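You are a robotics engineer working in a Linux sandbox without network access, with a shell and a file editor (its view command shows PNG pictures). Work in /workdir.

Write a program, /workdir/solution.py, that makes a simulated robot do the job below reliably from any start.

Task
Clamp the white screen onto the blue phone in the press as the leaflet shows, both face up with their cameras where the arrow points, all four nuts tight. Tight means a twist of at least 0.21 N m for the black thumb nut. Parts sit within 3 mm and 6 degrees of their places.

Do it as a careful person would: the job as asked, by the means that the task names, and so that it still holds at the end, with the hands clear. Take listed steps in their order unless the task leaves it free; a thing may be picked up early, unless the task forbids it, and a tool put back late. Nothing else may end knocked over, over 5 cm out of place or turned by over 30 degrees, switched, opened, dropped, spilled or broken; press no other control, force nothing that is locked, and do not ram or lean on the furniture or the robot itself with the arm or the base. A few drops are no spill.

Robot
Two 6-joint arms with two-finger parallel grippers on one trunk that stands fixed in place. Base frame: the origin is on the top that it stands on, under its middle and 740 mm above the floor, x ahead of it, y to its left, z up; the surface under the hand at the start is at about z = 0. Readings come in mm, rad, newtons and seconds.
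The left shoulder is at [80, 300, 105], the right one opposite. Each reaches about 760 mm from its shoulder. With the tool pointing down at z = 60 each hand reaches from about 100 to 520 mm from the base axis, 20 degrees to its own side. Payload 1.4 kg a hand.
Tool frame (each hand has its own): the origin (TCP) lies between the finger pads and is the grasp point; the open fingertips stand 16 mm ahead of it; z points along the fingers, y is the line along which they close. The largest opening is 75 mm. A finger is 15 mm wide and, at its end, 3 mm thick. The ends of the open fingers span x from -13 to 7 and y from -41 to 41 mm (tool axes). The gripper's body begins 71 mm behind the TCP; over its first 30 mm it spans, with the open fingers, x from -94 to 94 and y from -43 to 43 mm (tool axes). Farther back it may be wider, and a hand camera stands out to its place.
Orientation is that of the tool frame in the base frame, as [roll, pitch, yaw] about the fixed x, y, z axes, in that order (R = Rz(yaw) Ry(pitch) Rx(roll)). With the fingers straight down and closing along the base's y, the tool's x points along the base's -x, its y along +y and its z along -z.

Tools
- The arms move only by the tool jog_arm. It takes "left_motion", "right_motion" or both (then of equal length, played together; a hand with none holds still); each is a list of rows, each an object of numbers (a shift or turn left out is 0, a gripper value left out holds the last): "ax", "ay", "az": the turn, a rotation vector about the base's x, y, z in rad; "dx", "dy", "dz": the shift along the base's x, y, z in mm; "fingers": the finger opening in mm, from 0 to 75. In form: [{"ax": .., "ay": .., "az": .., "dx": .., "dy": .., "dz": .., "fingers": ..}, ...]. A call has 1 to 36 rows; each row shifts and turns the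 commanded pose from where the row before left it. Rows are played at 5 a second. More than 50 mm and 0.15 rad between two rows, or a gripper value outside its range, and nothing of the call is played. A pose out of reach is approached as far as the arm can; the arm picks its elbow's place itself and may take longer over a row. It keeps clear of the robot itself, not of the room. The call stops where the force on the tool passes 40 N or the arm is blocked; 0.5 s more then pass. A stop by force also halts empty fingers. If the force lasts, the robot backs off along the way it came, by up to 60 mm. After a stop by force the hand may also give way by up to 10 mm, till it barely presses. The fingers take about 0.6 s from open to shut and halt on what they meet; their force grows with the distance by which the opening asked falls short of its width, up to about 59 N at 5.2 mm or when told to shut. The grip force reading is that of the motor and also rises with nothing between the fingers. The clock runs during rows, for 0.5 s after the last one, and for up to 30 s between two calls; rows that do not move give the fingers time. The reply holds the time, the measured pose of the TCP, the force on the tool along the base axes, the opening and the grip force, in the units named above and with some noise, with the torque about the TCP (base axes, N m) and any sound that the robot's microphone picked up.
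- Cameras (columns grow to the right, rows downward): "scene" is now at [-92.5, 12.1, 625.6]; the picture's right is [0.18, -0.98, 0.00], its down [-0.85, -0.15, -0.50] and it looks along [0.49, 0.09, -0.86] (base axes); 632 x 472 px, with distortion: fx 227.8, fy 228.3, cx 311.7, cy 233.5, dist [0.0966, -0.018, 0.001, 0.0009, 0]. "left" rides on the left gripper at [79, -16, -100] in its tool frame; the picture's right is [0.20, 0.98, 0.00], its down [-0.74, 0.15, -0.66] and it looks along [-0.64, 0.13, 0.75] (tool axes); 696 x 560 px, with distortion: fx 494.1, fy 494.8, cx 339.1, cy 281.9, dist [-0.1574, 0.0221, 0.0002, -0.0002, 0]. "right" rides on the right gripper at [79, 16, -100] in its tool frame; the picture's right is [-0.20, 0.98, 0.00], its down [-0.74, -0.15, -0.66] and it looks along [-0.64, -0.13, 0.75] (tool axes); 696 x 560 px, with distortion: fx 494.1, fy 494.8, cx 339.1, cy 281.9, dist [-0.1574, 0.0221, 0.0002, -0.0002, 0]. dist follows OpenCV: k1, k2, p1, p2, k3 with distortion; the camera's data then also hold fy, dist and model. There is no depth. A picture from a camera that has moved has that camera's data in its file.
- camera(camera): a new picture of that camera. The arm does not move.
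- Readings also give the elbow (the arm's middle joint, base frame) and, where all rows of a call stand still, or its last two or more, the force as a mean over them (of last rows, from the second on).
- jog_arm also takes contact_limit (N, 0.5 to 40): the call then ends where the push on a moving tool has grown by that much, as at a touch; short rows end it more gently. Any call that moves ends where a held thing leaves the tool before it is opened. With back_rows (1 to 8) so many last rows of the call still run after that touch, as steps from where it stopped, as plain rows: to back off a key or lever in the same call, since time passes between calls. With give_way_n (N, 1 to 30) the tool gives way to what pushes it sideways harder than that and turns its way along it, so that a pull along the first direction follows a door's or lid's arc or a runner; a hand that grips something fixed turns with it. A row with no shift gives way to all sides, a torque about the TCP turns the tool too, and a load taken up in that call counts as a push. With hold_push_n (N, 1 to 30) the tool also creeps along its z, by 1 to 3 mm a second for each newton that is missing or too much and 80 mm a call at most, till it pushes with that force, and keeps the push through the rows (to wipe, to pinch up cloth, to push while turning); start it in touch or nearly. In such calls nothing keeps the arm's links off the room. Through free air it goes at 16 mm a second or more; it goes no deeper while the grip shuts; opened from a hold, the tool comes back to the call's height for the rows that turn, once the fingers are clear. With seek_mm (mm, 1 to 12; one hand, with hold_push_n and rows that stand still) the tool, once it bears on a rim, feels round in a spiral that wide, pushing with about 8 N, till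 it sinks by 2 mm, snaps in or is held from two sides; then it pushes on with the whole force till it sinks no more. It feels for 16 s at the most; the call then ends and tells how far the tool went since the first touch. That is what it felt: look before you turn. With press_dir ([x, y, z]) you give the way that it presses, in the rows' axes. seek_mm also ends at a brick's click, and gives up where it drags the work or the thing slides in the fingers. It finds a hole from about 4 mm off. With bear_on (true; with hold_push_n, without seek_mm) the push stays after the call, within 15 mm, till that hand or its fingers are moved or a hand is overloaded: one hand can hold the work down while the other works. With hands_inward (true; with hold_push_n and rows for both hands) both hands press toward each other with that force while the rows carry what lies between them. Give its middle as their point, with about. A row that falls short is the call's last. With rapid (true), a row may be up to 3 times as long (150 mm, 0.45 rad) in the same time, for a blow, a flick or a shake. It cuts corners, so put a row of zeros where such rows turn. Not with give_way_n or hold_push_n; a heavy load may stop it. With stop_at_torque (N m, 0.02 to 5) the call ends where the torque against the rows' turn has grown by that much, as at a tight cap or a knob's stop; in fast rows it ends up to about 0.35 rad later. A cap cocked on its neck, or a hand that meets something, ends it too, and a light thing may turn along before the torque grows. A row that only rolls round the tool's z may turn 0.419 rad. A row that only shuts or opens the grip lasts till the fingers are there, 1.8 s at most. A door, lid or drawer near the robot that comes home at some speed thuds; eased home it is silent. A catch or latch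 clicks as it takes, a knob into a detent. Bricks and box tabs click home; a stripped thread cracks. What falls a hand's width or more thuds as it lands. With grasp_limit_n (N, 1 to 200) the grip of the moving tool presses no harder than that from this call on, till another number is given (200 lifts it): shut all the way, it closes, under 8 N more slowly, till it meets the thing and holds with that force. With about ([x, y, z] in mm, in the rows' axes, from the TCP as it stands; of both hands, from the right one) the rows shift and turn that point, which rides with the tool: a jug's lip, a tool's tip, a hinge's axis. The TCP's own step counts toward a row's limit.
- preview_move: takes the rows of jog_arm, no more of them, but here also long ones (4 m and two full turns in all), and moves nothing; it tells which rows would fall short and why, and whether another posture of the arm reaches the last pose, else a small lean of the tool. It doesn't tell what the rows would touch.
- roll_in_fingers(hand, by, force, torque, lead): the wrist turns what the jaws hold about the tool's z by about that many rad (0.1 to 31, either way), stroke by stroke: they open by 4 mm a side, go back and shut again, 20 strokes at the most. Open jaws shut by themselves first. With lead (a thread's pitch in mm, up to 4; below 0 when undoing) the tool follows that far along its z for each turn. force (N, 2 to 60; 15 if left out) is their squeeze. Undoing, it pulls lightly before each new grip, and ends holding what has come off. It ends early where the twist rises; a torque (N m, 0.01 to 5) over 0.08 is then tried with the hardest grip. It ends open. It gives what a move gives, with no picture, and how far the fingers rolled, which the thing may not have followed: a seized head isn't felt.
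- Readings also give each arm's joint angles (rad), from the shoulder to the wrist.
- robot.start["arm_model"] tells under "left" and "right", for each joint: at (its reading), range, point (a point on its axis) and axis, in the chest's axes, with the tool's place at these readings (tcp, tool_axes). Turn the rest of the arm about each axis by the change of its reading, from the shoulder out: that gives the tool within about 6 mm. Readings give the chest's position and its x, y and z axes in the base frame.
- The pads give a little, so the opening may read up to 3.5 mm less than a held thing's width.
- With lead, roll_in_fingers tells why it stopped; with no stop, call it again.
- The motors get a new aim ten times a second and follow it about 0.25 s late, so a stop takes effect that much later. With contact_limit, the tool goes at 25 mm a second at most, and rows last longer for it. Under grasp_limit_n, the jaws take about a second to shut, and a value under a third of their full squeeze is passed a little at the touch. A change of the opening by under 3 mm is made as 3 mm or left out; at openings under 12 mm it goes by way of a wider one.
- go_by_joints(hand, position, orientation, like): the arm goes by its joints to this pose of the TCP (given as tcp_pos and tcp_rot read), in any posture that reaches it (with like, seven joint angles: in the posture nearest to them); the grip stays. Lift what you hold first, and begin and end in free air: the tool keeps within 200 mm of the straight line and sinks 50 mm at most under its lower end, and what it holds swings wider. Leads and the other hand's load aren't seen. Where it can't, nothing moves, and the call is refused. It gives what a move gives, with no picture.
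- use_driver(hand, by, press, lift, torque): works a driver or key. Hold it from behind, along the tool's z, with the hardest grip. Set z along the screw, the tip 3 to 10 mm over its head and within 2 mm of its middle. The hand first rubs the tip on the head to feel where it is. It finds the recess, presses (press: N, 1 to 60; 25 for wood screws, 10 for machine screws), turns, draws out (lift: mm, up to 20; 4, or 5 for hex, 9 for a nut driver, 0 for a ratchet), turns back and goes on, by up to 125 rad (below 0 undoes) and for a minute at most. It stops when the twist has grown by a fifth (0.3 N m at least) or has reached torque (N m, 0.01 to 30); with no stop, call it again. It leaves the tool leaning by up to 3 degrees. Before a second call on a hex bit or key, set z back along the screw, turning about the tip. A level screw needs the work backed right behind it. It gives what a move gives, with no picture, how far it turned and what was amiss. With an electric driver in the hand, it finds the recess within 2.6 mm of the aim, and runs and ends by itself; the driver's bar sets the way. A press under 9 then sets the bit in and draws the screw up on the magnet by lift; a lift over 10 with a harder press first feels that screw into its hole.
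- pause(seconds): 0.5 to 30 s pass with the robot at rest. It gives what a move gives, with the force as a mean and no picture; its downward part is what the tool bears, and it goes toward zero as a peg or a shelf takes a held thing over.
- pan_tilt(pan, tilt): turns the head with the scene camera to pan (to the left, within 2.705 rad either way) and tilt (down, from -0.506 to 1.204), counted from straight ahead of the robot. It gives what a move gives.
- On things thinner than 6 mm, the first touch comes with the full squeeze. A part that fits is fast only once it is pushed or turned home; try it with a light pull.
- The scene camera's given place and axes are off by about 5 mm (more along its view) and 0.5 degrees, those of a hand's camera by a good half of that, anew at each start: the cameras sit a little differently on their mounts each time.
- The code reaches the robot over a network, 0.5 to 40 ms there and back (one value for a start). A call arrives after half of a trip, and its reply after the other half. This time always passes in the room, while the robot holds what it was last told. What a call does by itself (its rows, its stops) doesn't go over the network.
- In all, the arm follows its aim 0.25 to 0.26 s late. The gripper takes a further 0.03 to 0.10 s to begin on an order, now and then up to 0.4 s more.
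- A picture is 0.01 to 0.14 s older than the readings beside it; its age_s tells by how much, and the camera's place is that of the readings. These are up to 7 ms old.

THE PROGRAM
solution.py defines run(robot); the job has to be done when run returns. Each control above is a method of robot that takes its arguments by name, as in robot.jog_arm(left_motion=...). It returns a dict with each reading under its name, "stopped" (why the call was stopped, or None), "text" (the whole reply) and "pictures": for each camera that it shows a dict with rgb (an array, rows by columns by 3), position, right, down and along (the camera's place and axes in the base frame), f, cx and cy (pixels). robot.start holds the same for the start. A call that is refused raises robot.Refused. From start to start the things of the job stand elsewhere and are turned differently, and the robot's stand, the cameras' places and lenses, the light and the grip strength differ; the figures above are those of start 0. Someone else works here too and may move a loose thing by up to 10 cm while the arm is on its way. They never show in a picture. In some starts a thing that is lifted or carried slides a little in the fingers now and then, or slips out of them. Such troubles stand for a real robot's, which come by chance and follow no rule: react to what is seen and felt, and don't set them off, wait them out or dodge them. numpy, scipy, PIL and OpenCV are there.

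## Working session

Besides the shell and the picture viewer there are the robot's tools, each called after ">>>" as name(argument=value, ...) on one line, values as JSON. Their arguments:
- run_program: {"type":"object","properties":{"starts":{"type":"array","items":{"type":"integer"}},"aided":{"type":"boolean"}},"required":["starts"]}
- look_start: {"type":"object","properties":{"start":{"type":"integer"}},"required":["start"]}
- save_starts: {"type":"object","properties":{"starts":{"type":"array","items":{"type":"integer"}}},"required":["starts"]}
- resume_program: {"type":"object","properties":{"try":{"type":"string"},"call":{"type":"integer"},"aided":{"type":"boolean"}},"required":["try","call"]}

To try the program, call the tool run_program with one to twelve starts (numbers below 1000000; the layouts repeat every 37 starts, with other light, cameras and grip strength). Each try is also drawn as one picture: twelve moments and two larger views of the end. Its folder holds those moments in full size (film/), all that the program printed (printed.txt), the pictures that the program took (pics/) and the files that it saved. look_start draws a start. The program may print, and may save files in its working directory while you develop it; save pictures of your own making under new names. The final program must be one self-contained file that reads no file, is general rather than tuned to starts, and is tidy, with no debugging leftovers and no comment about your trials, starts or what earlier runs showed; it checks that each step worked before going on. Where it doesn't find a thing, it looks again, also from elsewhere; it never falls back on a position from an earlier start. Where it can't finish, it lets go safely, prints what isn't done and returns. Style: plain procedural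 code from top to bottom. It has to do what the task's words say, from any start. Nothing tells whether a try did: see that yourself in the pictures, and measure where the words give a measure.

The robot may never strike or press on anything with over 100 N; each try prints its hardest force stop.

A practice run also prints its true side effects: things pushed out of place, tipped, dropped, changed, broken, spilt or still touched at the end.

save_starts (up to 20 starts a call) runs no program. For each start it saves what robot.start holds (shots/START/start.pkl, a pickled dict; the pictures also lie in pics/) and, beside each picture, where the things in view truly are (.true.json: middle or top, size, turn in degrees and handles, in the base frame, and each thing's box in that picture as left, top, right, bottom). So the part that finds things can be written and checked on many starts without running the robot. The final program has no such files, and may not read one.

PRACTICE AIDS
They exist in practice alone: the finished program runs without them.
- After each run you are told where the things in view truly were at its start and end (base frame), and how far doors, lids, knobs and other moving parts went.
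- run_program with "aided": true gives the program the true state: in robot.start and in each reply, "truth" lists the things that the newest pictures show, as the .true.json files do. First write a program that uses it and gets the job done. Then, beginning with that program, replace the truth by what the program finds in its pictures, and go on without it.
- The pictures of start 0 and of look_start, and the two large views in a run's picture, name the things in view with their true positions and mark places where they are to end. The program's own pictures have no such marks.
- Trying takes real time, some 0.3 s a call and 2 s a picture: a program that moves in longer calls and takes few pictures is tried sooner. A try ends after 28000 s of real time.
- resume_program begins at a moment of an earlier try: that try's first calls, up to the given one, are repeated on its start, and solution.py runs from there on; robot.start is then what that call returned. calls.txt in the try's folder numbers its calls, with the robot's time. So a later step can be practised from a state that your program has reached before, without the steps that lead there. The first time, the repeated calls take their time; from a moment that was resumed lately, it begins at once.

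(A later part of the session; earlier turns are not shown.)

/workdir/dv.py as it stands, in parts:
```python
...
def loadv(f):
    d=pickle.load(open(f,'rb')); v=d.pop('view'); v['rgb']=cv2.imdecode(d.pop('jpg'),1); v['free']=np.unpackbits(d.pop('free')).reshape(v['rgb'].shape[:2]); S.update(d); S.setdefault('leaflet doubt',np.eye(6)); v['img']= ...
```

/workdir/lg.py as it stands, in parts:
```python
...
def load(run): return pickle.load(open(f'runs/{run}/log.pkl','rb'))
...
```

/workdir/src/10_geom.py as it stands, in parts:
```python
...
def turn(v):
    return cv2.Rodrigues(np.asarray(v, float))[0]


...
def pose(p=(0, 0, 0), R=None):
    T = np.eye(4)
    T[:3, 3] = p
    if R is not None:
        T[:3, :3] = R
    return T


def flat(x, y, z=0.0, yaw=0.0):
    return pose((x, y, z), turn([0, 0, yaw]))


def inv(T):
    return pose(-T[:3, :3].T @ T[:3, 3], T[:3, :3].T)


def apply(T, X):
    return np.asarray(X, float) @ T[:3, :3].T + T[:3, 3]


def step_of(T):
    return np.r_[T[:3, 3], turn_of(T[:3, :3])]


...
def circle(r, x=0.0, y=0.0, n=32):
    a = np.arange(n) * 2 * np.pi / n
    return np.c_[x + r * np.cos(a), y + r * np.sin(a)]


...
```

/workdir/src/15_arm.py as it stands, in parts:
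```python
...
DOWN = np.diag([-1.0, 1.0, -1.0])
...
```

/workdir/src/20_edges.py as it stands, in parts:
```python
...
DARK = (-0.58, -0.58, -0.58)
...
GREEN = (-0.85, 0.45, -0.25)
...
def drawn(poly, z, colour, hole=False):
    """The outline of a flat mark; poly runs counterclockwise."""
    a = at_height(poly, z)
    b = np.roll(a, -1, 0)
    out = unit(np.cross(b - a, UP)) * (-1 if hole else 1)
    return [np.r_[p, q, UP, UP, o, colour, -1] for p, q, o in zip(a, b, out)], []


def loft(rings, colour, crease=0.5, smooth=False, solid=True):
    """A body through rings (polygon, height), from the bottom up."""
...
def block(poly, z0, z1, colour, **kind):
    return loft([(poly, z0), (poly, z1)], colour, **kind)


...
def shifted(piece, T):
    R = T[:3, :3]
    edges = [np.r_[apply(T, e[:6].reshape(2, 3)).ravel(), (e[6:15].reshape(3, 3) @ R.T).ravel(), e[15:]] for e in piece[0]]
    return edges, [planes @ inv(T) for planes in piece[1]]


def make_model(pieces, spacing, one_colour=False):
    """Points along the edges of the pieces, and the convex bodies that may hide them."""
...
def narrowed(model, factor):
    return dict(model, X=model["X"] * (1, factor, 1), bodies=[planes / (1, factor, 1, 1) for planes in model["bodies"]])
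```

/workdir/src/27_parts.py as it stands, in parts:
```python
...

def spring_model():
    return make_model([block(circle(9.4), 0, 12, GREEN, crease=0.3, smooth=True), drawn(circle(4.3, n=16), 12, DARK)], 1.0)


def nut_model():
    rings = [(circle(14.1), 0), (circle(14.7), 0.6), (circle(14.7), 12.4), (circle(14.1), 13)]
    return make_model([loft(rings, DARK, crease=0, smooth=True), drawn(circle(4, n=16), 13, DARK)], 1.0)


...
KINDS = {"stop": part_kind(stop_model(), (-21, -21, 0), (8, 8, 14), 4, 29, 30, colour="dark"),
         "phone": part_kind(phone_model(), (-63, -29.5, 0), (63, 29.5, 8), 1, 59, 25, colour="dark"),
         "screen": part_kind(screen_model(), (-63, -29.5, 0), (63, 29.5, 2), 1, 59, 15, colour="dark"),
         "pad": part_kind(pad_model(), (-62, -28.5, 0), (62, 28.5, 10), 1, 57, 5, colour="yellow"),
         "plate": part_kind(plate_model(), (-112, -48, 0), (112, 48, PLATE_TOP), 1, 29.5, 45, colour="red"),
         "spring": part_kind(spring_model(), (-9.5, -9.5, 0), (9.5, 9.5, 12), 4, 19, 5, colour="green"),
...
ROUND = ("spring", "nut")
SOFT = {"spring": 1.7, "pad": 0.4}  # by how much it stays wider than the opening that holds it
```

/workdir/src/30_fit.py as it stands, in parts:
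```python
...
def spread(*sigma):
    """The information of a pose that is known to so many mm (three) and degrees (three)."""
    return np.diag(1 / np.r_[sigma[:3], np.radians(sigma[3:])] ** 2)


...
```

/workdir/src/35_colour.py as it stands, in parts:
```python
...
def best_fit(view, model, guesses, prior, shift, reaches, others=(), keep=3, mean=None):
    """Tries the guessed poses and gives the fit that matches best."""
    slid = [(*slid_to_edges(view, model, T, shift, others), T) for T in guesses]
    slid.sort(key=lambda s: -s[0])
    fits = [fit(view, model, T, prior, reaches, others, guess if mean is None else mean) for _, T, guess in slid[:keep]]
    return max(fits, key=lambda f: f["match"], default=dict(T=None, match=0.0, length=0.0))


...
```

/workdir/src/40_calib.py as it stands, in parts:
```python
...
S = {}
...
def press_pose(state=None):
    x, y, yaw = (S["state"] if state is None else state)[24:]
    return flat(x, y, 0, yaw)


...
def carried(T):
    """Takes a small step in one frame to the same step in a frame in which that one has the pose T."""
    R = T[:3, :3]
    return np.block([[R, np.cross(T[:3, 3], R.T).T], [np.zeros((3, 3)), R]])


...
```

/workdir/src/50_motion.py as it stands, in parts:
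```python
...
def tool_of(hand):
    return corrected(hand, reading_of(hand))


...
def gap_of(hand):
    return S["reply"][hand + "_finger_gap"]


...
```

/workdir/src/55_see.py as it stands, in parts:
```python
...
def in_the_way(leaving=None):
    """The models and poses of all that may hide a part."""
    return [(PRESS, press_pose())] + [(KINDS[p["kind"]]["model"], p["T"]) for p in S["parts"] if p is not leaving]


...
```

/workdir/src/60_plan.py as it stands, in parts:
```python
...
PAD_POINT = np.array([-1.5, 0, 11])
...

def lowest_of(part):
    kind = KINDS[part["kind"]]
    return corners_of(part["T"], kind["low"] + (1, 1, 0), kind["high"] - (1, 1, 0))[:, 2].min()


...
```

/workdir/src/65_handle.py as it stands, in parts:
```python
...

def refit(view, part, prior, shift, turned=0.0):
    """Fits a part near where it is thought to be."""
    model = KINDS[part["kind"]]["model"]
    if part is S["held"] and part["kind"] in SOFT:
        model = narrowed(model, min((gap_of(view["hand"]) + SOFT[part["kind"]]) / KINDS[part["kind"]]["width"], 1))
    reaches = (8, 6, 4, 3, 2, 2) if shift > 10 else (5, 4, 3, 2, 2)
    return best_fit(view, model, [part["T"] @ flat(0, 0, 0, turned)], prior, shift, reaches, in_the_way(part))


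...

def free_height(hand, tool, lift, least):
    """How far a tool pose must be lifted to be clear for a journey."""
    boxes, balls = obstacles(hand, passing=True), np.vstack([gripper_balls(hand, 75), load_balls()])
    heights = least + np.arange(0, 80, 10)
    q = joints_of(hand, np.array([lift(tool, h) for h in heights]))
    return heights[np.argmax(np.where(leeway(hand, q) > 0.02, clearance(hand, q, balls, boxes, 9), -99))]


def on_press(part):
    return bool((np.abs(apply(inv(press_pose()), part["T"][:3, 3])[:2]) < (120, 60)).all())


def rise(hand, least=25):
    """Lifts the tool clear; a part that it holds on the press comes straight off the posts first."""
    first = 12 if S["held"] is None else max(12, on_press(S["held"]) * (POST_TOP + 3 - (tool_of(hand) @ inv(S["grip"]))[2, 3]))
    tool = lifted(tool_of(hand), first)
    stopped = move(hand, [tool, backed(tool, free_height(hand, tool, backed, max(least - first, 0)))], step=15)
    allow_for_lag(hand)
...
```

View /workdir/v/s.png

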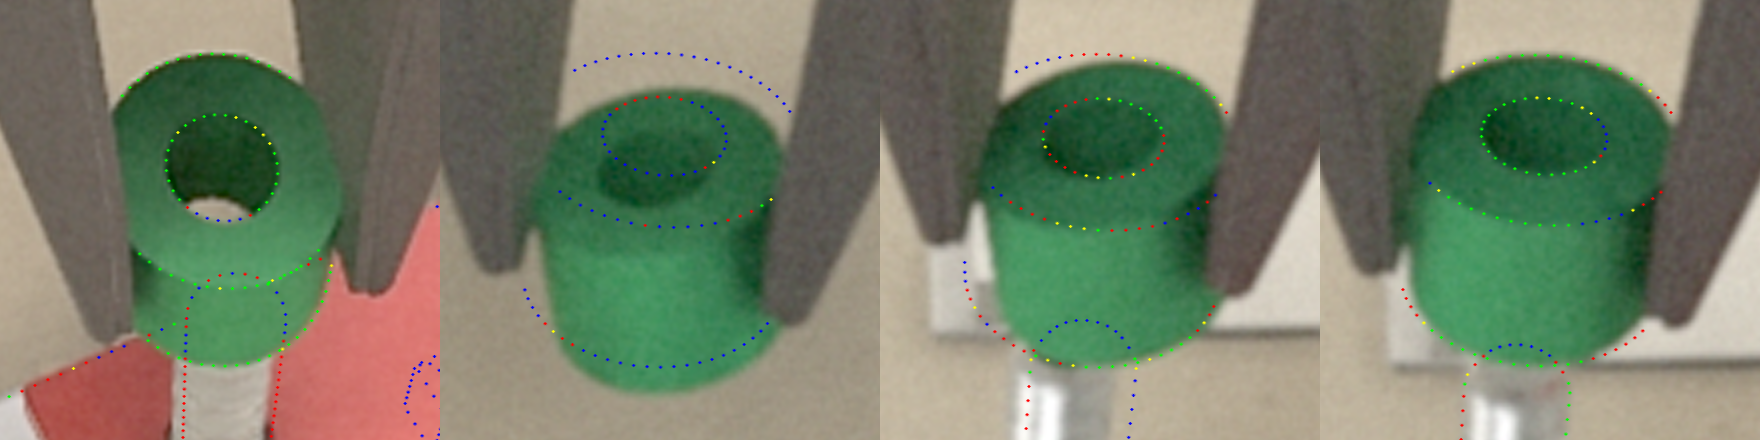

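```bash
cd /workdir; cat > ins.py <<'E'
import glob,re,sys
out={}
for f in sorted(glob.glob('runs/%s*/log.txt'%sys.argv[1])):
    kind=None; cur=None
    for l in open(f):
        if ' PLAN ' in l: kind=l.split()[3]
        if 'TAKE True' in l: cur=[]
        if cur is not None and ' mv ' in l:
            a=re.findall(r'\[([^\]]*)\]',l); m=[float(x) for x in a[1].split()]; F=[float(x) for x in a[2].split()]
            cur.append('%.1f,%.1f,%.0f'%((m[0]**2+m[1]**2)**.5,m[2],F[2]))
        if 'SITS' in l and cur is not None: out.setdefault(kind,[]).append('|'.join(cur)+('' if 'True' in l else ' NO')); cur=None
for k,v in out.items():
    if len(sys.argv)<3 or k in sys.argv[2:]: print(k,'  '.join(v[-26:]))
E
python ins.py 01
```

```text
stop 1.3,4.2,7|0.5,1.3,1|0.8,1.5,1  0.9,-0.2,-0|0.8,1.6,2  0.4,0.3,0|0.5,0.8,4  0.8,1.1,1|1.2,2.3,0  0.8,-0.3,1|0.9,0.6,6  1.3,4.7,11|1.6,4.4,15|1.6,4.6,12|0.9,-0.0,-1|0.5,-0.0,2|0.7,1.4,2  0.3,0.1,1|0.5,1.0,4  0.7,-1.0,0|0.3,1.4,5  0.7,0.1,1|0.6,1.3,3  0.5,0.6,-0|0.4,1.1,0  0.9,0.3,0|0.8,1.3,2  1.6,5.3,10|1.7,5.3,8|1.8,5.2,7|3.4,0.9,-1|0.7,0.6,0|0.7,1.4,2  0.2,-0.2,1|0.4,1.2,10  0.1,0.9,1|1.0,1.4,2  1.7,4.3,9|1.7,4.2,7|1.8,4.0,10|1.6,-2.5,-1|0.9,1.6,1|0.8,2.3,1  0.5,4.6,11|1.2,4.3,10|1.6,4.5,8|1.0,-0.5,-1|0.4,0.2,2|0.4,0.9,3  1.1,1.6,1|0.6,2.0,2  1.0,0.6,1|0.9,3.1,2  0.3,0.8,2|0.3,0.8,5  0.6,0.0,2|0.6,0.8,1  0.4,0.8,1|0.6,0.8,4  1.1,4.4,10|1.0,0.8,1|0.9,1.8,2  0.4,0.7,1|0.1,0.8,3  0.4,-0.4,1|0.3,1.4,7  0.2,0.5,2|0.6,0.9,6  0.3,1.9,1|0.4,2.7,1
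phone 1.4,0.7,0|1.0,0.7,1  0.1,1.6,1|0.6,2.1,-0  1.1,0.2,0|0.5,1.4,5  1.7,1.3,-0|1.5,1.2,0  0.5,3.6,0|1.0,1.0,-1|0.7,3.2,0  0.1,0.8,1|0.2,1.3,2  0.2,1.9,1|0.5,1.9,-0
screen 1.3,0.0,1|1.2,1.3,2  0.4,1.4,1|0.5,1.2,2  1.1,0.4,2|1.2,1.6,5  1.2,2.7,2|0.9,2.3,1  0.5,0.7,1|0.5,1.5,3
pad 0.4,0.6,1|0.7,1.9,0  0.6,0.6,1|0.5,0.3,1  1.1,-0.2,1|1.1,0.0,3  0.8,0.9,1|0.4,0.5,1
plate 0.5,1.2,-1|0.3,1.2,2  0.6,5.2,7|0.4,5.3,5|0.4,4.9,3|0.9,0.9,-6|1.0,5.4,7|0.9,5.1,1|0.9,5.0,2|1.5,0.2,-6|0.6,5.1,9|0.5,5.1,1|0.8,5.0,5|0.2,-0.1,-6|0.6,-1.9,-4|0.4,2.5,5  0.7,2.7,-0|0.7,4.3,-0|0.6,-0.5,-5|1.3,1.0,-1|1.0,1.6,-2  0.4,-0.4,-1|0.7,1.9,0
spring 0.3,-0.2,1|0.7,0.2,1  0.3,1.8,1|1.0,2.8,2  0.4,2.6,2|0.7,1.6,0  0.8,4.7,9|0.5,4.7,5|1.4,1.6,-2|1.3,0.4,2  0.0,0.5,1|0.5,0.7,2  0.6,2.3,7|1.4,2.2,2  0.5,0.4,1|0.9,1.6,1  0.7,1.3,1|0.8,0.4,0  0.3,0.9,2|0.4,0.5,4  0.5,0.2,-1|0.3,1.7,4  3.5,2.3,5|5.8,4.9,11|2.5,-1.6,-2|0.3,1.2,1|0.1,2.0,3 NO  0.8,0.4,1|2.4,3.0,8 NO
nut 0.3,1.4,1|0.4,1.7,2 NO  2.0,-0.9,4|1.8,0.4,8 NO  0.3,0.6,0|0.4,1.6,1 NO  0.3,0.6,2|0.6,2.1,4 NO  1.2,3.3,15|0.6,3.4,12|0.2,3.6,13|1.3,-0.3,-2|1.2,1.2,2|1.7,1.9,1  1.4,4.1,13|1.4,4.2,9|1.3,4.1,7|1.4,0.9,-1|1.4,4.0,13|1.3,4.1,8|1.5,3.9,13|0.4,-1.0,0|1.0,3.7,14|0.6,4.0,8|1.6,-0.1,-0|1.1,0.2,4  0.6,3.1,2|0.8,-0.0,-1|1.7,1.5,2  1.0,1.7,2|1.0,0.9,3  0.9,0.7,2|0.1,0.9,2  0.3,1.4,1|0.5,1.7,3  1.3,1.6,1|1.6,0.2,1  0.7,-0.0,-1|1.7,0.7,1
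```

```bash
cd /workdir; python - <<'E'
def sub(f,a,b):
    s=open(f).read(); assert a in s,(f,a); open(f,'w').write(s.replace(a,b))
s=open('src/65_handle.py').read()
i=s.index('def refit('); j=s.index('def free_height(')
s=s[:i]+'''def refit(view, part, prior, shift, changes=(np.eye(4),)):
    """Fits a part near where it is thought to be, trying each of these changes to its pose."""
    model = KINDS[part["kind"]]["model"]
    if part is S["held"] and part["kind"] in SOFT:
        model = narrowed(model, min((gap_of(view["hand"]) + SOFT[part["kind"]]) / KINDS[part["kind"]]["width"], 1))
    reaches = (8, 6, 4, 3, 2, 2) if shift > 10 else (5, 4, 3, 2, 2)
    return best_fit(view, model, [part["T"] @ change for change in changes], prior, shift, reaches, in_the_way(part))


def see_lying(view, part, doubt):
    """Improves the pose of a loose part; tells whether it is still there."""
    slant = 2 if part["kind"] in ("phone", "screen") or on_press(part) else 0.4
    prior = spread(doubt, doubt, doubt / 2, slant, slant, 0.1 if part["kind"] in ROUND else doubt)
    if on_side(part):
        prior = spread(doubt, doubt, doubt, doubt, doubt, 0.1)
    scale = view["f"] / np.linalg.norm(view["cam"][:3, 3] - part["T"][:3, 3])
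    turns = (0, np.pi) if part["kind"] == "screen" and doubt > 5 else (0,)
    found = refit(view, part, prior, int(2 * doubt * scale), [flat(0, 0, 0, a) for a in turns])
    if found["match"] < 0.62 or found["length"] < 60:
        return False
    part.update(T=found["T"], worth=1)
    return True


def see_held(view):
    """Finds how the held part sits in the fingers, trying ever greater slips; tells whether it was seen."""
    part, tool = S["held"], tool_of(view["hand"])
    kind, pads = part["kind"], S["grip"] @ pose(PAD_POINT)
    part["T"], G = tool @ inv(S["grip"]), carried(inv(pads))
    roll = {"spring": 8, "nut": 2, "stop": 2, "screen": 2}.get(kind, 0.6)
    best = dict(match=0.0)
    for doubt, pitches in ((2, [0]), (5, [0, -0.15, 0.15]), (9, [0, -0.3, 0.3, -0.6, 0.6, -0.9, 0.9, -1.2, 1.2])):
        prior = G.T @ spread(doubt, 0.4, doubt, roll, 1.5 * doubt, doubt if kind == "plate" else 0.6) @ G
        found = refit(view, part, prior, 5 * doubt, [pads @ pose(R=turn([0, a, 0])) @ inv(pads) for a in pitches])
        best = found if found["match"] > best["match"] + 0.05 else best
        if best["match"] > 0.72:
            break
    if best["match"] < 0.55:
        return False
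    part["T"], S["grip"] = best["T"], inv(best["T"]) @ tool
    return True


'''+s[j:]
s=s.replace('''def on_press(part):
    return bool((np.abs(apply(inv(press_pose()), part["T"][:3, 3])[:2]) < (120, 60)).all())


''','')
open('src/65_handle.py','w').write(s)
sub('src/60_plan.py','''def lowest_of(part):''','''def on_press(part):
    return bool((np.abs(apply(inv(press_pose()), part["T"][:3, 3])[:2]) < (120, 60)).all())


def on_side(part):
    return abs(part["T"][2, 2]) < 0.5


def lowest_of(part):''')
sub('src/27_parts.py','''def spring_model():
    return make_model([block(circle(9.4), 0, 12, GREEN, crease=0.3, smooth=True), drawn(circle(4.3, n=16), 12, DARK)], 1.0)
''','''def turned_over(height):
    return pose((0, 0, height), DOWN)


def spring_model():
    hole = drawn(circle(4.3, n=16), 12, DARK)
    return make_model([block(circle(9.4), 0, 12, GREEN, crease=0.3, smooth=True), hole, shifted(hole, turned_over(12))], 1.0)
''')
sub('src/27_parts.py','''    return make_model([loft(rings, DARK, crease=0, smooth=True), drawn(circle(4, n=16), 13, DARK)], 1.0)''','''    hole = drawn(circle(4, n=16), 13, DARK)
    return make_model([loft(rings, DARK, crease=0, smooth=True), hole, shifted(hole, turned_over(13))], 1.0)''')
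E
cat > t39.py <<'E'
from dv import *
import re
_r=refit; last=[]
def refit(*a): r=_r(*a); last.append(round(r['match'],2)); return r
out={}
for run in sys.argv[1:]:
  for n in sorted(int(re.findall(r'p(\d+)',f)[-1]) for f in glob.glob(f'runs/{run}/st/p[0-9]*.pkl'))[:130]:
    d=pickle.load(open(f'runs/{run}/st/p{n}.pkl','rb'))
    if d['held'] is None: continue
    v=loadv(f'runs/{run}/st/p{n}.pkl'); p=S['held']; g=S['grip']@pose(PAD_POINT); last.clear(); ok=see_held(v); dd=step_of(inv(S['grip']@pose(PAD_POINT))@g)*[1,1,1,57.3,57.3,57.3]
    out.setdefault(p['kind'],[]).append('%d:%s x%.0f z%.0f r%.0f p%.0f'%(n,'/'.join('%d'%(100*x) for x in last),dd[0],dd[2],dd[3],dd[4]))
for k,o in out.items(): print(k,' | '.join(o))
E
python t39.py 019_start5 016_start6
```

```text
stop 29: x-0 z-0 r-1 p0 | 30: x-0 z0 r-0 p0 | 31: x0 z-0 r-0 p0 | 35: x-0 z0 r-0 p-0 | 36: x0 z-0 r-0 p0 | 37: x0 z-0 r-0 p0 | 41: x0 z-0 r-0 p1 | 42: x0 z0 r0 p-0 | 43: x0 z-0 r-0 p0 | 49: x-1 z-0 r3 p-0 | 52: x0 z-1 r-0 p-1 | 53: x0 z-0 r-0 p0 | 54: x-0 z0 r-0 p-0 | 28: x-0 z-0 r-0 p0 | 29: x0 z0 r-0 p-0 | 30: x-0 z0 r-0 p0 | 34: x-0 z-1 r-0 p0 | 35: x0 z-0 r-0 p0 | 36: x-0 z0 r-0 p-0 | 40: x-0 z-1 r0 p-0 | 41: x-0 z0 r-0 p-0 | 42: x0 z-0 r0 p0 | 46: x-0 z-0 r-0 p-0 | 47: x0 z-0 r-0 p0 | 48: x0 z-0 r0 p0
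phone 60: x0 z-1 r0 p0 | 61: x0 z-0 r0 p0 | 62: x-0 z0 r-0 p0 | 52: x0 z-0 r-0 p-0 | 53: x-0 z0 r0 p-0 | 54: x0 z-0 r0 p0
screen 66: x0 z-0 r0 p0 | 67: x-0 z0 r-0 p-0 | 68: x0 z-0 r0 p0 | 58: x-0 z-1 r-0 p0 | 59: x-0 z0 r-0 p-0 | 60: x0 z-0 r0 p0
pad 72: x0 z0 r-0 p-0 | 73: x0 z-0 r0 p0 | 74: x0 z-0 r0 p-0 | 64: x-0 z0 r-0 p-0 | 65: x-0 z0 r0 p-0 | 66: x-0 z0 r-0 p-0
plate 78: x1 z-1 r-0 p-0 | 79: x0 z-0 r-0 p0 | 80: x-0 z0 r0 p-0 | 72: x-0 z-1 r0 p-0 | 73: x-0 z0 r-0 p0 | 74: x0 z-0 r-0 p-0 | 75: x0 z-0 r-1 p-3
spring 84: x-0 z1 r-2 p-0 | 85: x-0 z0 r-2 p-0 | 86: x-0 z0 r-1 p-0 | 90: x-0 z1 r-1 p0 | 91: x0 z-0 r-1 p1 | 92: x0 z-0 r-1 p0 | 96: x1 z2 r13 p0 | 97: x1 z2 r12 p0 | 98: x-0 z1 r12 p0 | 99: x-5 z-16 r1 p34 | 124: x-1 z0 r3 p0 | 125: x-0 z0 r1 p1 | 126: x0 z-0 r2 p0 | 79: x-1 z0 r-2 p1 | 80: x0 z-0 r-1 p0 | 81: x0 z-0 r-1 p0 | 85: x-1 z-0 r1 p-0 | 86: x-0 z0 r1 p0 | 87: x-0 z0 r0 p0 | 91: x-0 z1 r1 p-0 | 92: x0 z-0 r1 p0 | 93: x0 z-0 r1 p0 | 97: x-2 z1 r-0 p1 | 98: x-0 z0 r-0 p0 | 99: x-0 z0 r-0 p-0
nut 103: x-0 z1 r0 p-0 | 104: x-0 z0 r0 p-0 | 105: x-0 z0 r-0 p-0 | 109: x-1 z0 r-0 p0 | 110: x-0 z0 r-0 p-0 | 111: x-0 z0 r-0 p-0 | 115: x-1 z1 r0 p-1 | 116: x-0 z0 r0 p-0 | 117: x-0 z0 r0 p-0 | 121: x-1 z-0 r-0 p-0 | 122: x-0 z0 r-0 p-0 | 123: x-0 z0 r-0 p-0
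```

```bash
cd /workdir; ls; wc -l src/*; cat mk.sh; cat dev/dbg.py
```

```text
S0.pkl
S1.pkl
S2.pkl
S3.pkl
ba0.pkl
ba0.py
cal.py
calf.py
calp.pkl
calp.py
calq.py
calr.py
cals.py
crop.py
dev
dv.py
err_009_start0.pkl
err_009_start1.pkl
err_009_start2.pkl
err_009_start3.pkl
ev.sh
fixst.py
ins.py
leaf.pkl
lg.py
map.py
mk.sh
mont.py
mont2.py
mount0.pkl
pics
press.pkl
pv.py
runs
sheet.py
shots
solution.py
src
src_bak1
start0
t1.py
t10.py
t11.py
t12.py
t13.py
t14.py
t15.py
t16.py
t17.py
t18.py
t19.py
t2.py
t20.py
t21.py
t22.py
t23.py
t24.py
t25.py
t26.py
t27.py
t28.py
t29.py
t3.py
t30.py
t31.py
t32.py
t33.py
t34.py
t35.py
t36.py
t37.py
t38.py
t39.py
t4.py
t5.py
t5b.py
t6.py
t7.py
t8.py
t9.py
tp.py
tplan.py
tr.py
v
   92 src/10_geom.py
   72 src/15_arm.py
   75 src/20_edges.py
   41 src/25_hand.py
  103 src/27_parts.py
  163 src/30_fit.py
   86 src/35_colour.py
  106 src/40_calib.py
  152 src/45_room.py
  104 src/50_motion.py
  173 src/55_see.py
  170 src/58_survey.py
  233 src/60_plan.py
  233 src/65_handle.py
  121 src/70_screw.py
   66 src/80_main.py
 1990 total
#!/bin/bash
cat src/[0-9]*.py "$@" > solution.py; python3 -c "import ast;ast.parse(open('solution.py').read())" && wc -l solution.py

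# ======== dev only
import pickle,time,traceback,os
np.set_printoptions(precision=1,suppress=True,linewidth=200)
D=dict(calls=0,pics=0,t0=time.time(),truth={})
NAME={'corner stop':'stop','blue phone body':'phone','white screen':'screen','yellow foam pad':'pad','red press plate':'plate','rubber spring':'spring','black thumb nut':'nut'}
class Spy:
    def __init__(s,r): s.r=r; s.start=r.start; s.Refused=r.Refused
    def __getattr__(s,n):
        f=getattr(s.r,n)
        def g(**k):
            r=f(**k); D['calls']+=1; D['clock']=r.get('clock')
            if n=='camera': D['pics']+=1; D['pic']=r['pictures'][k['camera']]
            if r.get('truth'): D['truth']=r['truth']
            if r.get('stopped') or 'out of reach' in r['text']: say('  STOP',n,r.get('stopped'),[l for l in r['text'].split('\n') if 'reach' in l][:1])
            for l in r['text'].split('\n'):
                if any(w in l.lower() for w in ('sound','heard','thud','click','crack')): say('  SOUND',l[:150])
            return r
        return g
def say(*a):
    with open('log.txt','a') as f: print('[%d p%d]'%(D['calls'],D['pics']),*a,file=f)
def tell(*a): say(*a); print(*a)
def plain(): return {k:v for k,v in S.items() if k not in('robot','lens','vantage')}|{'reply':{k:v for k,v in S['reply'].items() if k!='pictures'}}
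def keep(name,full=False):
    d=plain()
    if full: d.update(lens={h:{k:v for k,v in l.items() if k not in('img','slopes')} for h,l in S['lens'].items()},vantage=S['vantage'])
    d['D']={k:D[k] for k in('calls','pics')}
    os.makedirs('st',exist_ok=True); pickle.dump(d,open('st/%s.pkl'%name,'wb'))
def hook(name,after=None,before=None):
    f=globals()[name]
    def g(*a,**k):
        if before: before(*a,**k)
        r=f(*a,**k)
        if after: after(r,*a,**k)
        return r
    globals()[name]=g
def _look(v,hand,*a):
    d=plain(); d['view']={k:x for k,x in v.items() if k not in('img','free')}; d['jpg']=cv2.imencode('.png',D['pic']['rgb'])[1]; d['free']=np.packbits(v['free'])
    os.makedirs('st',exist_ok=True); pickle.dump(d,open('st/p%d.pkl'%D['pics'],'wb'))
hook('look',_look)
def ps(T): return '(%.1f %.1f %.1f y%.1f t%.1f)'%(*T[:3,3],np.degrees(yaw_of(T)),np.degrees(tilt_of(T)))
hook('learn_from_press',lambda r,v,*a: say('press',v['hand'],'none' if r is None else '%.2f %d %s'%(r['match'],r['length'],ps(press_pose()))))
hook('spot_parts',lambda r,v: say('spot',' '.join('%s%.2f@%d,%d'%(f['kind'],f['match'],*f['T'][:2,3]) for f in r)))
hook('travel',lambda r,*a,**k: r or say('TRAVEL FAILED',a[0],ps(a[1])))
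hook('park',lambda r,*a,**k: r or say('PARK FAILED',a[0]))

def rel(T): return ps(inv(press_pose())@T)
def force(h): return np.array(S['reply'][h+'_wrist_force'])
hook('refit',lambda r,v,p,*a: say(' refit',p['kind'],'%.2f %d'%(r['match'],r['length']),'d',None if r['T'] is None else step_of(inv(p['T'])@r['T'])*[1,1,1,57.3,57.3,57.3]))
hook('plan_for',lambda p,k: say('PLAN',k,None if p is None else '%s slot %s cost %.1f seat %s gap %d at %s'%(p['hand'],p.get('slot','shove'),p['cost'],p['seat'].round(2).tolist(),p['gap'],ps(p['part']['T']))))
hook('take',lambda r,p: say('TAKE',r,'gap',gap_of(p['hand']),'grip',S['reply'][p['hand']+'_grip_force']))
hook('approach',lambda r,p: r is None and say('APPROACH FAILED'))
hook('put',lambda r,p: say('PUT',r))
def _mv(r,h,poses,*a,**k):
    if len(poses) and k.get('step',45)<10: say('  mv',len(poses),'miss',way_between(poses[-1],tool_of(h))*[1,1,1,57.3,57.3,57.3],'F',force(h))
hook('move',_mv)
hook('settle',lambda r,h,T,*a,**k: say('  settle',r,way_between(T,tool_of(h))*[1,1,1,57.3,57.3,57.3],'F',force(h)))

hook('check_place',lambda r,h,p: say('SITS',p['placed'],p['kind']))
hook('lay_down',lambda r,*a: r and say('LAID'))
hook('get_rid_of_load',lambda r,*a: say('RID',r))
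hook('get_ready',lambda r: (keep('ready',True),say('READY',r,lacking(KINDS))))
hook('do_kind',lambda r,k: (keep(k,True),say('KIND',k,r,'%d'%(time.time()-D['t0']))))
hook('swing',lambda r,st,to,f,**k: f or say('  turn %.2f'%angle_of(st),'%.2f'%twist_on(st['hand']),way_between(round_nut(st['nut'],st['grip'],[to])[0],tool_of(st['hand']))*[1,1,1,57.3,57.3,57.3],force(st['hand']),gap_of(st['hand'])))
hook('best_stance',lambda r,n: say('STANCE',n['slot'],r and '%s %.1f %.1f'%(r['hand'],r['lean'],r['begin']-r['end'])))
hook('turn_nut',lambda r,n,*a: say('NUT',n['slot'],a,'turned %.1f twist %.2f z %.1f'%(n['turned'],n['twist'],n['T'][2,3])))
hook('do_job',lambda r: tell('real %d'%(time.time()-D['t0']),' '.join('%.2f'%p.get('twist',0) for p in S['parts'] if p['kind']=='nut')))
_run=run
def run(robot): _run(Spy(robot))
def restore(robot,run,name):
    import glob
    d=pickle.load(open(glob.glob('/workdir/runs/%s*/st/%s.pkl'%(run,name))[0],'rb')); D.update(d.pop('D')); S.clear(); S.update(d); S['robot']=Spy(robot)
```

```bash
cd /workdir; cat src/10_geom.py src/15_arm.py src/20_edges.py src/25_hand.py
```

```text
import cv2
import numpy as np
from scipy.optimize import linear_sum_assignment
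from scipy.sparse.csgraph import dijkstra
from scipy.spatial.transform import Rotation

# ---------------------------------------------------------------- geometry (mm, rad; poses are 4 x 4)

UP = np.array([0.0, 0.0, 1.0])


def unit(v):
    v = np.asarray(v, float)
    return v / (np.linalg.norm(v, axis=-1, keepdims=True) + 1e-12)


def turn(v):
    return cv2.Rodrigues(np.asarray(v, float))[0]


def turn_of(R):
    return Rotation.from_matrix(R).as_rotvec()


def pose(p=(0, 0, 0), R=None):
    T = np.eye(4)
    T[:3, 3] = p
    if R is not None:
        T[:3, :3] = R
    return T


def flat(x, y, z=0.0, yaw=0.0):
    return pose((x, y, z), turn([0, 0, yaw]))


def inv(T):
    return pose(-T[:3, :3].T @ T[:3, 3], T[:3, :3].T)


def apply(T, X):
    return np.asarray(X, float) @ T[:3, :3].T + T[:3, 3]


def step_of(T):
    return np.r_[T[:3, 3], turn_of(T[:3, :3])]


def stepped(d):
    return pose(d[:3], turn(d[3:]))


def yaw_of(T):
    return np.arctan2(T[1, 0], T[0, 0])


def tilt_of(T):
    return np.arccos(np.clip(T[2, 2], -1, 1))


def wrap(a):
    return (a + np.pi) % (2 * np.pi) - np.pi


def gap_between(A, B):
    d = step_of(inv(A) @ B)
    return np.linalg.norm(d[:3]), np.linalg.norm(d[3:])


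def lifted(T, dz):
    return pose((0, 0, dz)) @ T


def rect(x0, x1, y0, y1):
    return np.array([[x0, y0], [x1, y0], [x1, y1], [x0, y1]], float)


def circle(r, x=0.0, y=0.0, n=32):
    a = np.arange(n) * 2 * np.pi / n
    return np.c_[x + r * np.cos(a), y + r * np.sin(a)]


def rounded(a, b, r):
    t = np.linspace(0, np.pi / 2, 4)
    corners = [(a - r, b - r), (r - a, b - r), (r - a, r - b), (a - r, r - b)]
    return np.vstack([np.c_[x + r * np.cos(t + k * np.pi / 2), y + r * np.sin(t + k * np.pi / 2)]
                      for k, (x, y) in enumerate(corners)])


def at_height(poly, z):
    return np.c_[poly, np.full(len(poly), float(z))]


# ---------------------------------------------------------------- the arms

HANDS = ("left", "right")
JOINTS = [0, 1, 3, 4, 5, 6]
DOWN = np.diag([-1.0, 1.0, -1.0])


def arm_of(start, hand):
    """The arm's joints, and the measures of its upper arm, forearm and wrist."""
    model = start["arm_model"][hand]
    at, axis = np.array(model["at"])[JOINTS], unit(np.array(model["axis"])[JOINTS])
    point = np.array(model["point"])[JOINTS] + np.round(start["chest position"])
    tool = pose(model["tcp"] + np.round(start["chest position"]),
                Rotation.from_matrix(np.array(model["tool_axes"]).T).as_matrix())
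    wrist = point[5] + axis[5] * ((point[4] - point[5]) @ axis[5])
    links = np.diff([*point[1:4], wrist], axis=0)
    out = np.cross(axis[1], UP)
    foot = np.r_[point[0, :2], point[1, 2]]
    return dict(limits=np.array(model["range"])[JOINTS], side=-np.sign(axis[0, 2]), wrist=apply(inv(tool), wrist),
                shoulder=(foot, (point[1] - foot) @ out), lengths=np.linalg.norm(links, axis=1),
                bend=wrap(np.arctan2(links @ out, links @ UP) - np.cumsum(at[1:4])))


def arm_at(arm, q):
    """For joint angles: the tool's pose, and the points of shoulder, elbow, wrist bend and wrist."""
    q = np.asarray(q, float)[..., None]
    heading = -arm["side"] * q[..., 0, :]
    out = np.cos(heading) * (1, 0, 0) + np.sin(heading) * (0, 1, 0)
    across = np.cross(UP, out)
    angles = np.cumsum(q[..., 1:4, :], -2) + arm["bend"][:, None]
    links = np.sin(angles) * out[..., None, :] + np.cos(angles) * UP
    shoulder = (arm["shoulder"][0] + out * arm["shoulder"][1])[..., None, :]
    points = np.cumsum(np.concatenate([shoulder, links * arm["lengths"][:, None]], -2), -2)
    z = np.sin(q[..., 4, :]) * links[..., 2, :] - arm["side"] * np.cos(q[..., 4, :]) * across
    pivot, roll = np.cross(links[..., 2, :], across), -arm["side"] * q[..., 5, :]
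    x = np.sin(roll) * np.cross(pivot, z) - np.cos(roll) * pivot
    T = np.zeros(q.shape[:-2] + (4, 4))
    T[..., :3, :3], T[..., 3, 3] = np.stack([x, np.cross(z, x), z], -1), 1
    T[..., :3, 3] = points[..., 3, :] - T[..., :3, :3] @ arm["wrist"]
    return T, points


def tool_at(arm, q):
    return arm_at(arm, q)[0]


def joints_for(arm, T):
    """The joint angles for tool poses; a pose out of reach gives a stretched arm."""
    R = T[..., :3, :3]
    wrist = T[..., :3, 3] + R @ arm["wrist"]
    out = unit((wrist - arm["shoulder"][0]) * (1, 1, 0))
    across, along = np.cross(UP, out), R[..., 2]
    sideways = (along * across).sum(-1)
    last = unit(along - across * sideways[..., None])
    a, b, c = arm["lengths"]
    span = wrist - c * last - arm["shoulder"][0] - out * arm["shoulder"][1]
    d = np.linalg.norm(span, axis=-1)
    lean = np.arctan2((span * out).sum(-1), span[..., 2])
    upper = lean - np.arccos(np.clip((a * a + d * d - b * b) / (2 * a * d), -1, 1))
    fore = lean + np.arccos(np.clip((b * b + d * d - a * a) / (2 * b * d), -1, 1))
    hand = np.arctan2((last * out).sum(-1), last[..., 2]) % (2 * np.pi)
    sums = np.stack([upper, fore, hand], -1) - arm["bend"]
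    pivot = np.cross(last, across)
    roll = np.arctan2((R[..., 1] * pivot).sum(-1), -(R[..., 0] * pivot).sum(-1))
    return np.stack([-arm["side"] * np.arctan2(out[..., 1], out[..., 0]), *np.moveaxis(np.diff(sums, prepend=0), -1, 0),
                     np.arccos(-arm["side"] * sideways), -arm["side"] * roll], -1)


def aimed(yaw, lean=0.0, towards=0.0):
    """The tool pointing down with its camera side opposite yaw, leant so that its fingers point towards a heading."""
    return turn(lean * np.array([np.sin(towards), -np.cos(towards), 0])) @ turn([0, 0, yaw]) @ DOWN
# ---------------------------------------------------------------- edge models
# An edge is a row: start, end, the normals of its two faces, the way out of the shape, the mix of red, green
# and blue in which the shape stands out (zeros: any), and its weight where both faces are seen.

ANY = (0, 0, 0)
DARK = (-0.58, -0.58, -0.58)
LIGHT = (0.58, 0.58, 0.58)
RED = (0.82, -0.41, -0.41)
ORANGE = (0.7, 0, -0.7)
GREEN = (-0.85, 0.45, -0.25)
YELLOW = (0.41, 0.41, -0.82)
BLUE = (-0.7, 0, 0.7)


def drawn(poly, z, colour, hole=False):
    """The outline of a flat mark; poly runs counterclockwise."""
    a = at_height(poly, z)
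    b = np.roll(a, -1, 0)
    out = unit(np.cross(b - a, UP)) * (-1 if hole else 1)
    return [np.r_[p, q, UP, UP, o, colour, -1] for p, q, o in zip(a, b, out)], []


def loft(rings, colour, crease=0.5, smooth=False, solid=True):
    """A body through rings (polygon, height), from the bottom up."""
    rings = [at_height(p, z) for p, z in rings]
    n = len(rings[0])
    sides = [unit(np.cross(np.roll(a, -1, 0) - a, b - a)) for a, b in zip(rings, rings[1:])]
    faces = [np.tile(-UP, (n, 1))] + sides + [np.tile(UP, (n, 1))]
    edges = []
    for k, ring in enumerate(rings):
        for i in range(n):
            f, g = faces[k][i], faces[k + 1][i]
            edges.append(np.r_[ring[i], ring[(i + 1) % n], f, g, unit(f + g), colour, crease])
            if k < len(sides):
                f, g = sides[k][i - 1], sides[k][i]
                edges.append(np.r_[ring[i], rings[k + 1][i], f, g, unit(f + g), colour, 0 if smooth else crease])
    planes = [np.r_[-UP, rings[0][0, 2]], np.r_[UP, -rings[-1][0, 2]]]
    planes += [np.r_[f, -f @ p] for ring, side in zip(rings, sides) for p, f in zip(ring, side)]
    return edges, [np.array(planes)] if solid else []


def block(poly, z0, z1, colour, **kind):
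    return loft([(poly, z0), (poly, z1)], colour, **kind)


def only_hiding(piece):
    return [], piece[1]


def sample_count(length, spacing):
    return np.maximum(1, np.round(length / spacing)).astype(int)


def shifted(piece, T):
    R = T[:3, :3]
    edges = [np.r_[apply(T, e[:6].reshape(2, 3)).ravel(), (e[6:15].reshape(3, 3) @ R.T).ravel(), e[15:]] for e in piece[0]]
    return edges, [planes @ inv(T) for planes in piece[1]]


def make_model(pieces, spacing, one_colour=False):
    """Points along the edges of the pieces, and the convex bodies that may hide them."""
    E = np.array([e for piece in pieces for e in piece[0]])
    length = np.linalg.norm(E[:, 3:6] - E[:, :3], axis=1)
    count = sample_count(length, spacing)
    index = np.repeat(np.arange(len(E)), count)
    t = np.concatenate([(np.arange(c) + 0.5) / c for c in count])[:, None]
    E = E[index]
    return dict(X=E[:, :3] * (1 - t) + E[:, 3:6] * t, along=unit(E[:, 3:6] - E[:, :3]), f=E[:, 6:9], g=E[:, 9:12],
                out=E[:, 12:15], colour=E[:, 15:18], crease=E[:, 18], span=(length / count)[index],
                bodies=[b for piece in pieces for b in piece[1]], one_colour=one_colour)



def narrowed(model, factor):
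    return dict(model, X=model["X"] * (1, factor, 1), bodies=[planes / (1, factor, 1, 1) for planes in model["bodies"]])
# ---------------------------------------------------------------- the gripper (tool frame)

# Sections of a finger: z, back x, front x, and its inner and outer face, counted from the opening.
FINGER = [(-66, -72, 7, 3.3, 26), (-53, -67.6, 5.8, 3.55, 25.2), (-10.8, -29.9, 5.8, 0.87, 7.6),
          (16.1, -6.6, 5.8, 0.03, 2.8)]


def finger_rings(gap, side):
    return [(rect(back, front, *sorted((side * (gap / 2 + a), side * (gap / 2 + b)))), z)
            for z, back, front, a, b in FINGER]


def finger_model(gap):
    pieces = []
    for side in (1, -1):
        rings = finger_rings(gap, side)
        pieces.append(loft(rings[1:], DARK, crease=0, solid=False))
        pieces += [only_hiding(loft(rings[k:k + 2], DARK)) for k in range(3)]
    return make_model(pieces, 1.0)


def free_of_gripper(view, mount, gap):
    free = np.ones(view["img"].shape[:2], np.uint8)
    for side in (1, -1):
        rings = [at_height(*ring) for ring in finger_rings(gap, side)]
        for a, b in zip(rings, rings[1:]):
            X = np.vstack([a + (b - a) * t for t in np.linspace(0, 1, 4)])
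            for k in range(0, 12, 4):
                hull = cv2.convexHull(np.round(project(view, apply(inv(mount), X[k:k + 8]))).astype(np.int32))
                cv2.fillConvexPoly(free, hull, 0)
    rail = project(view, apply(inv(mount), [(7, y, -58) for y in np.linspace(-75, 75, 9)]))
    cv2.fillPoly(free, [np.round(np.vstack([rail, rail[::-1] + (0, 600)])).astype(np.int32)], 0)
    return cv2.erode(free, np.ones((3, 3), np.uint8))


def nominal_mount(hand):
    s = 1 if hand == "left" else -1
    right, along = unit([0.203 * s, 0.979, 0]), unit([-0.643, 0.133 * s, 0.754])
    right = unit(right - along * (right @ along))
    return pose((78.7, -16.45 * s, -99.4), np.c_[right, np.cross(along, right), along])
```

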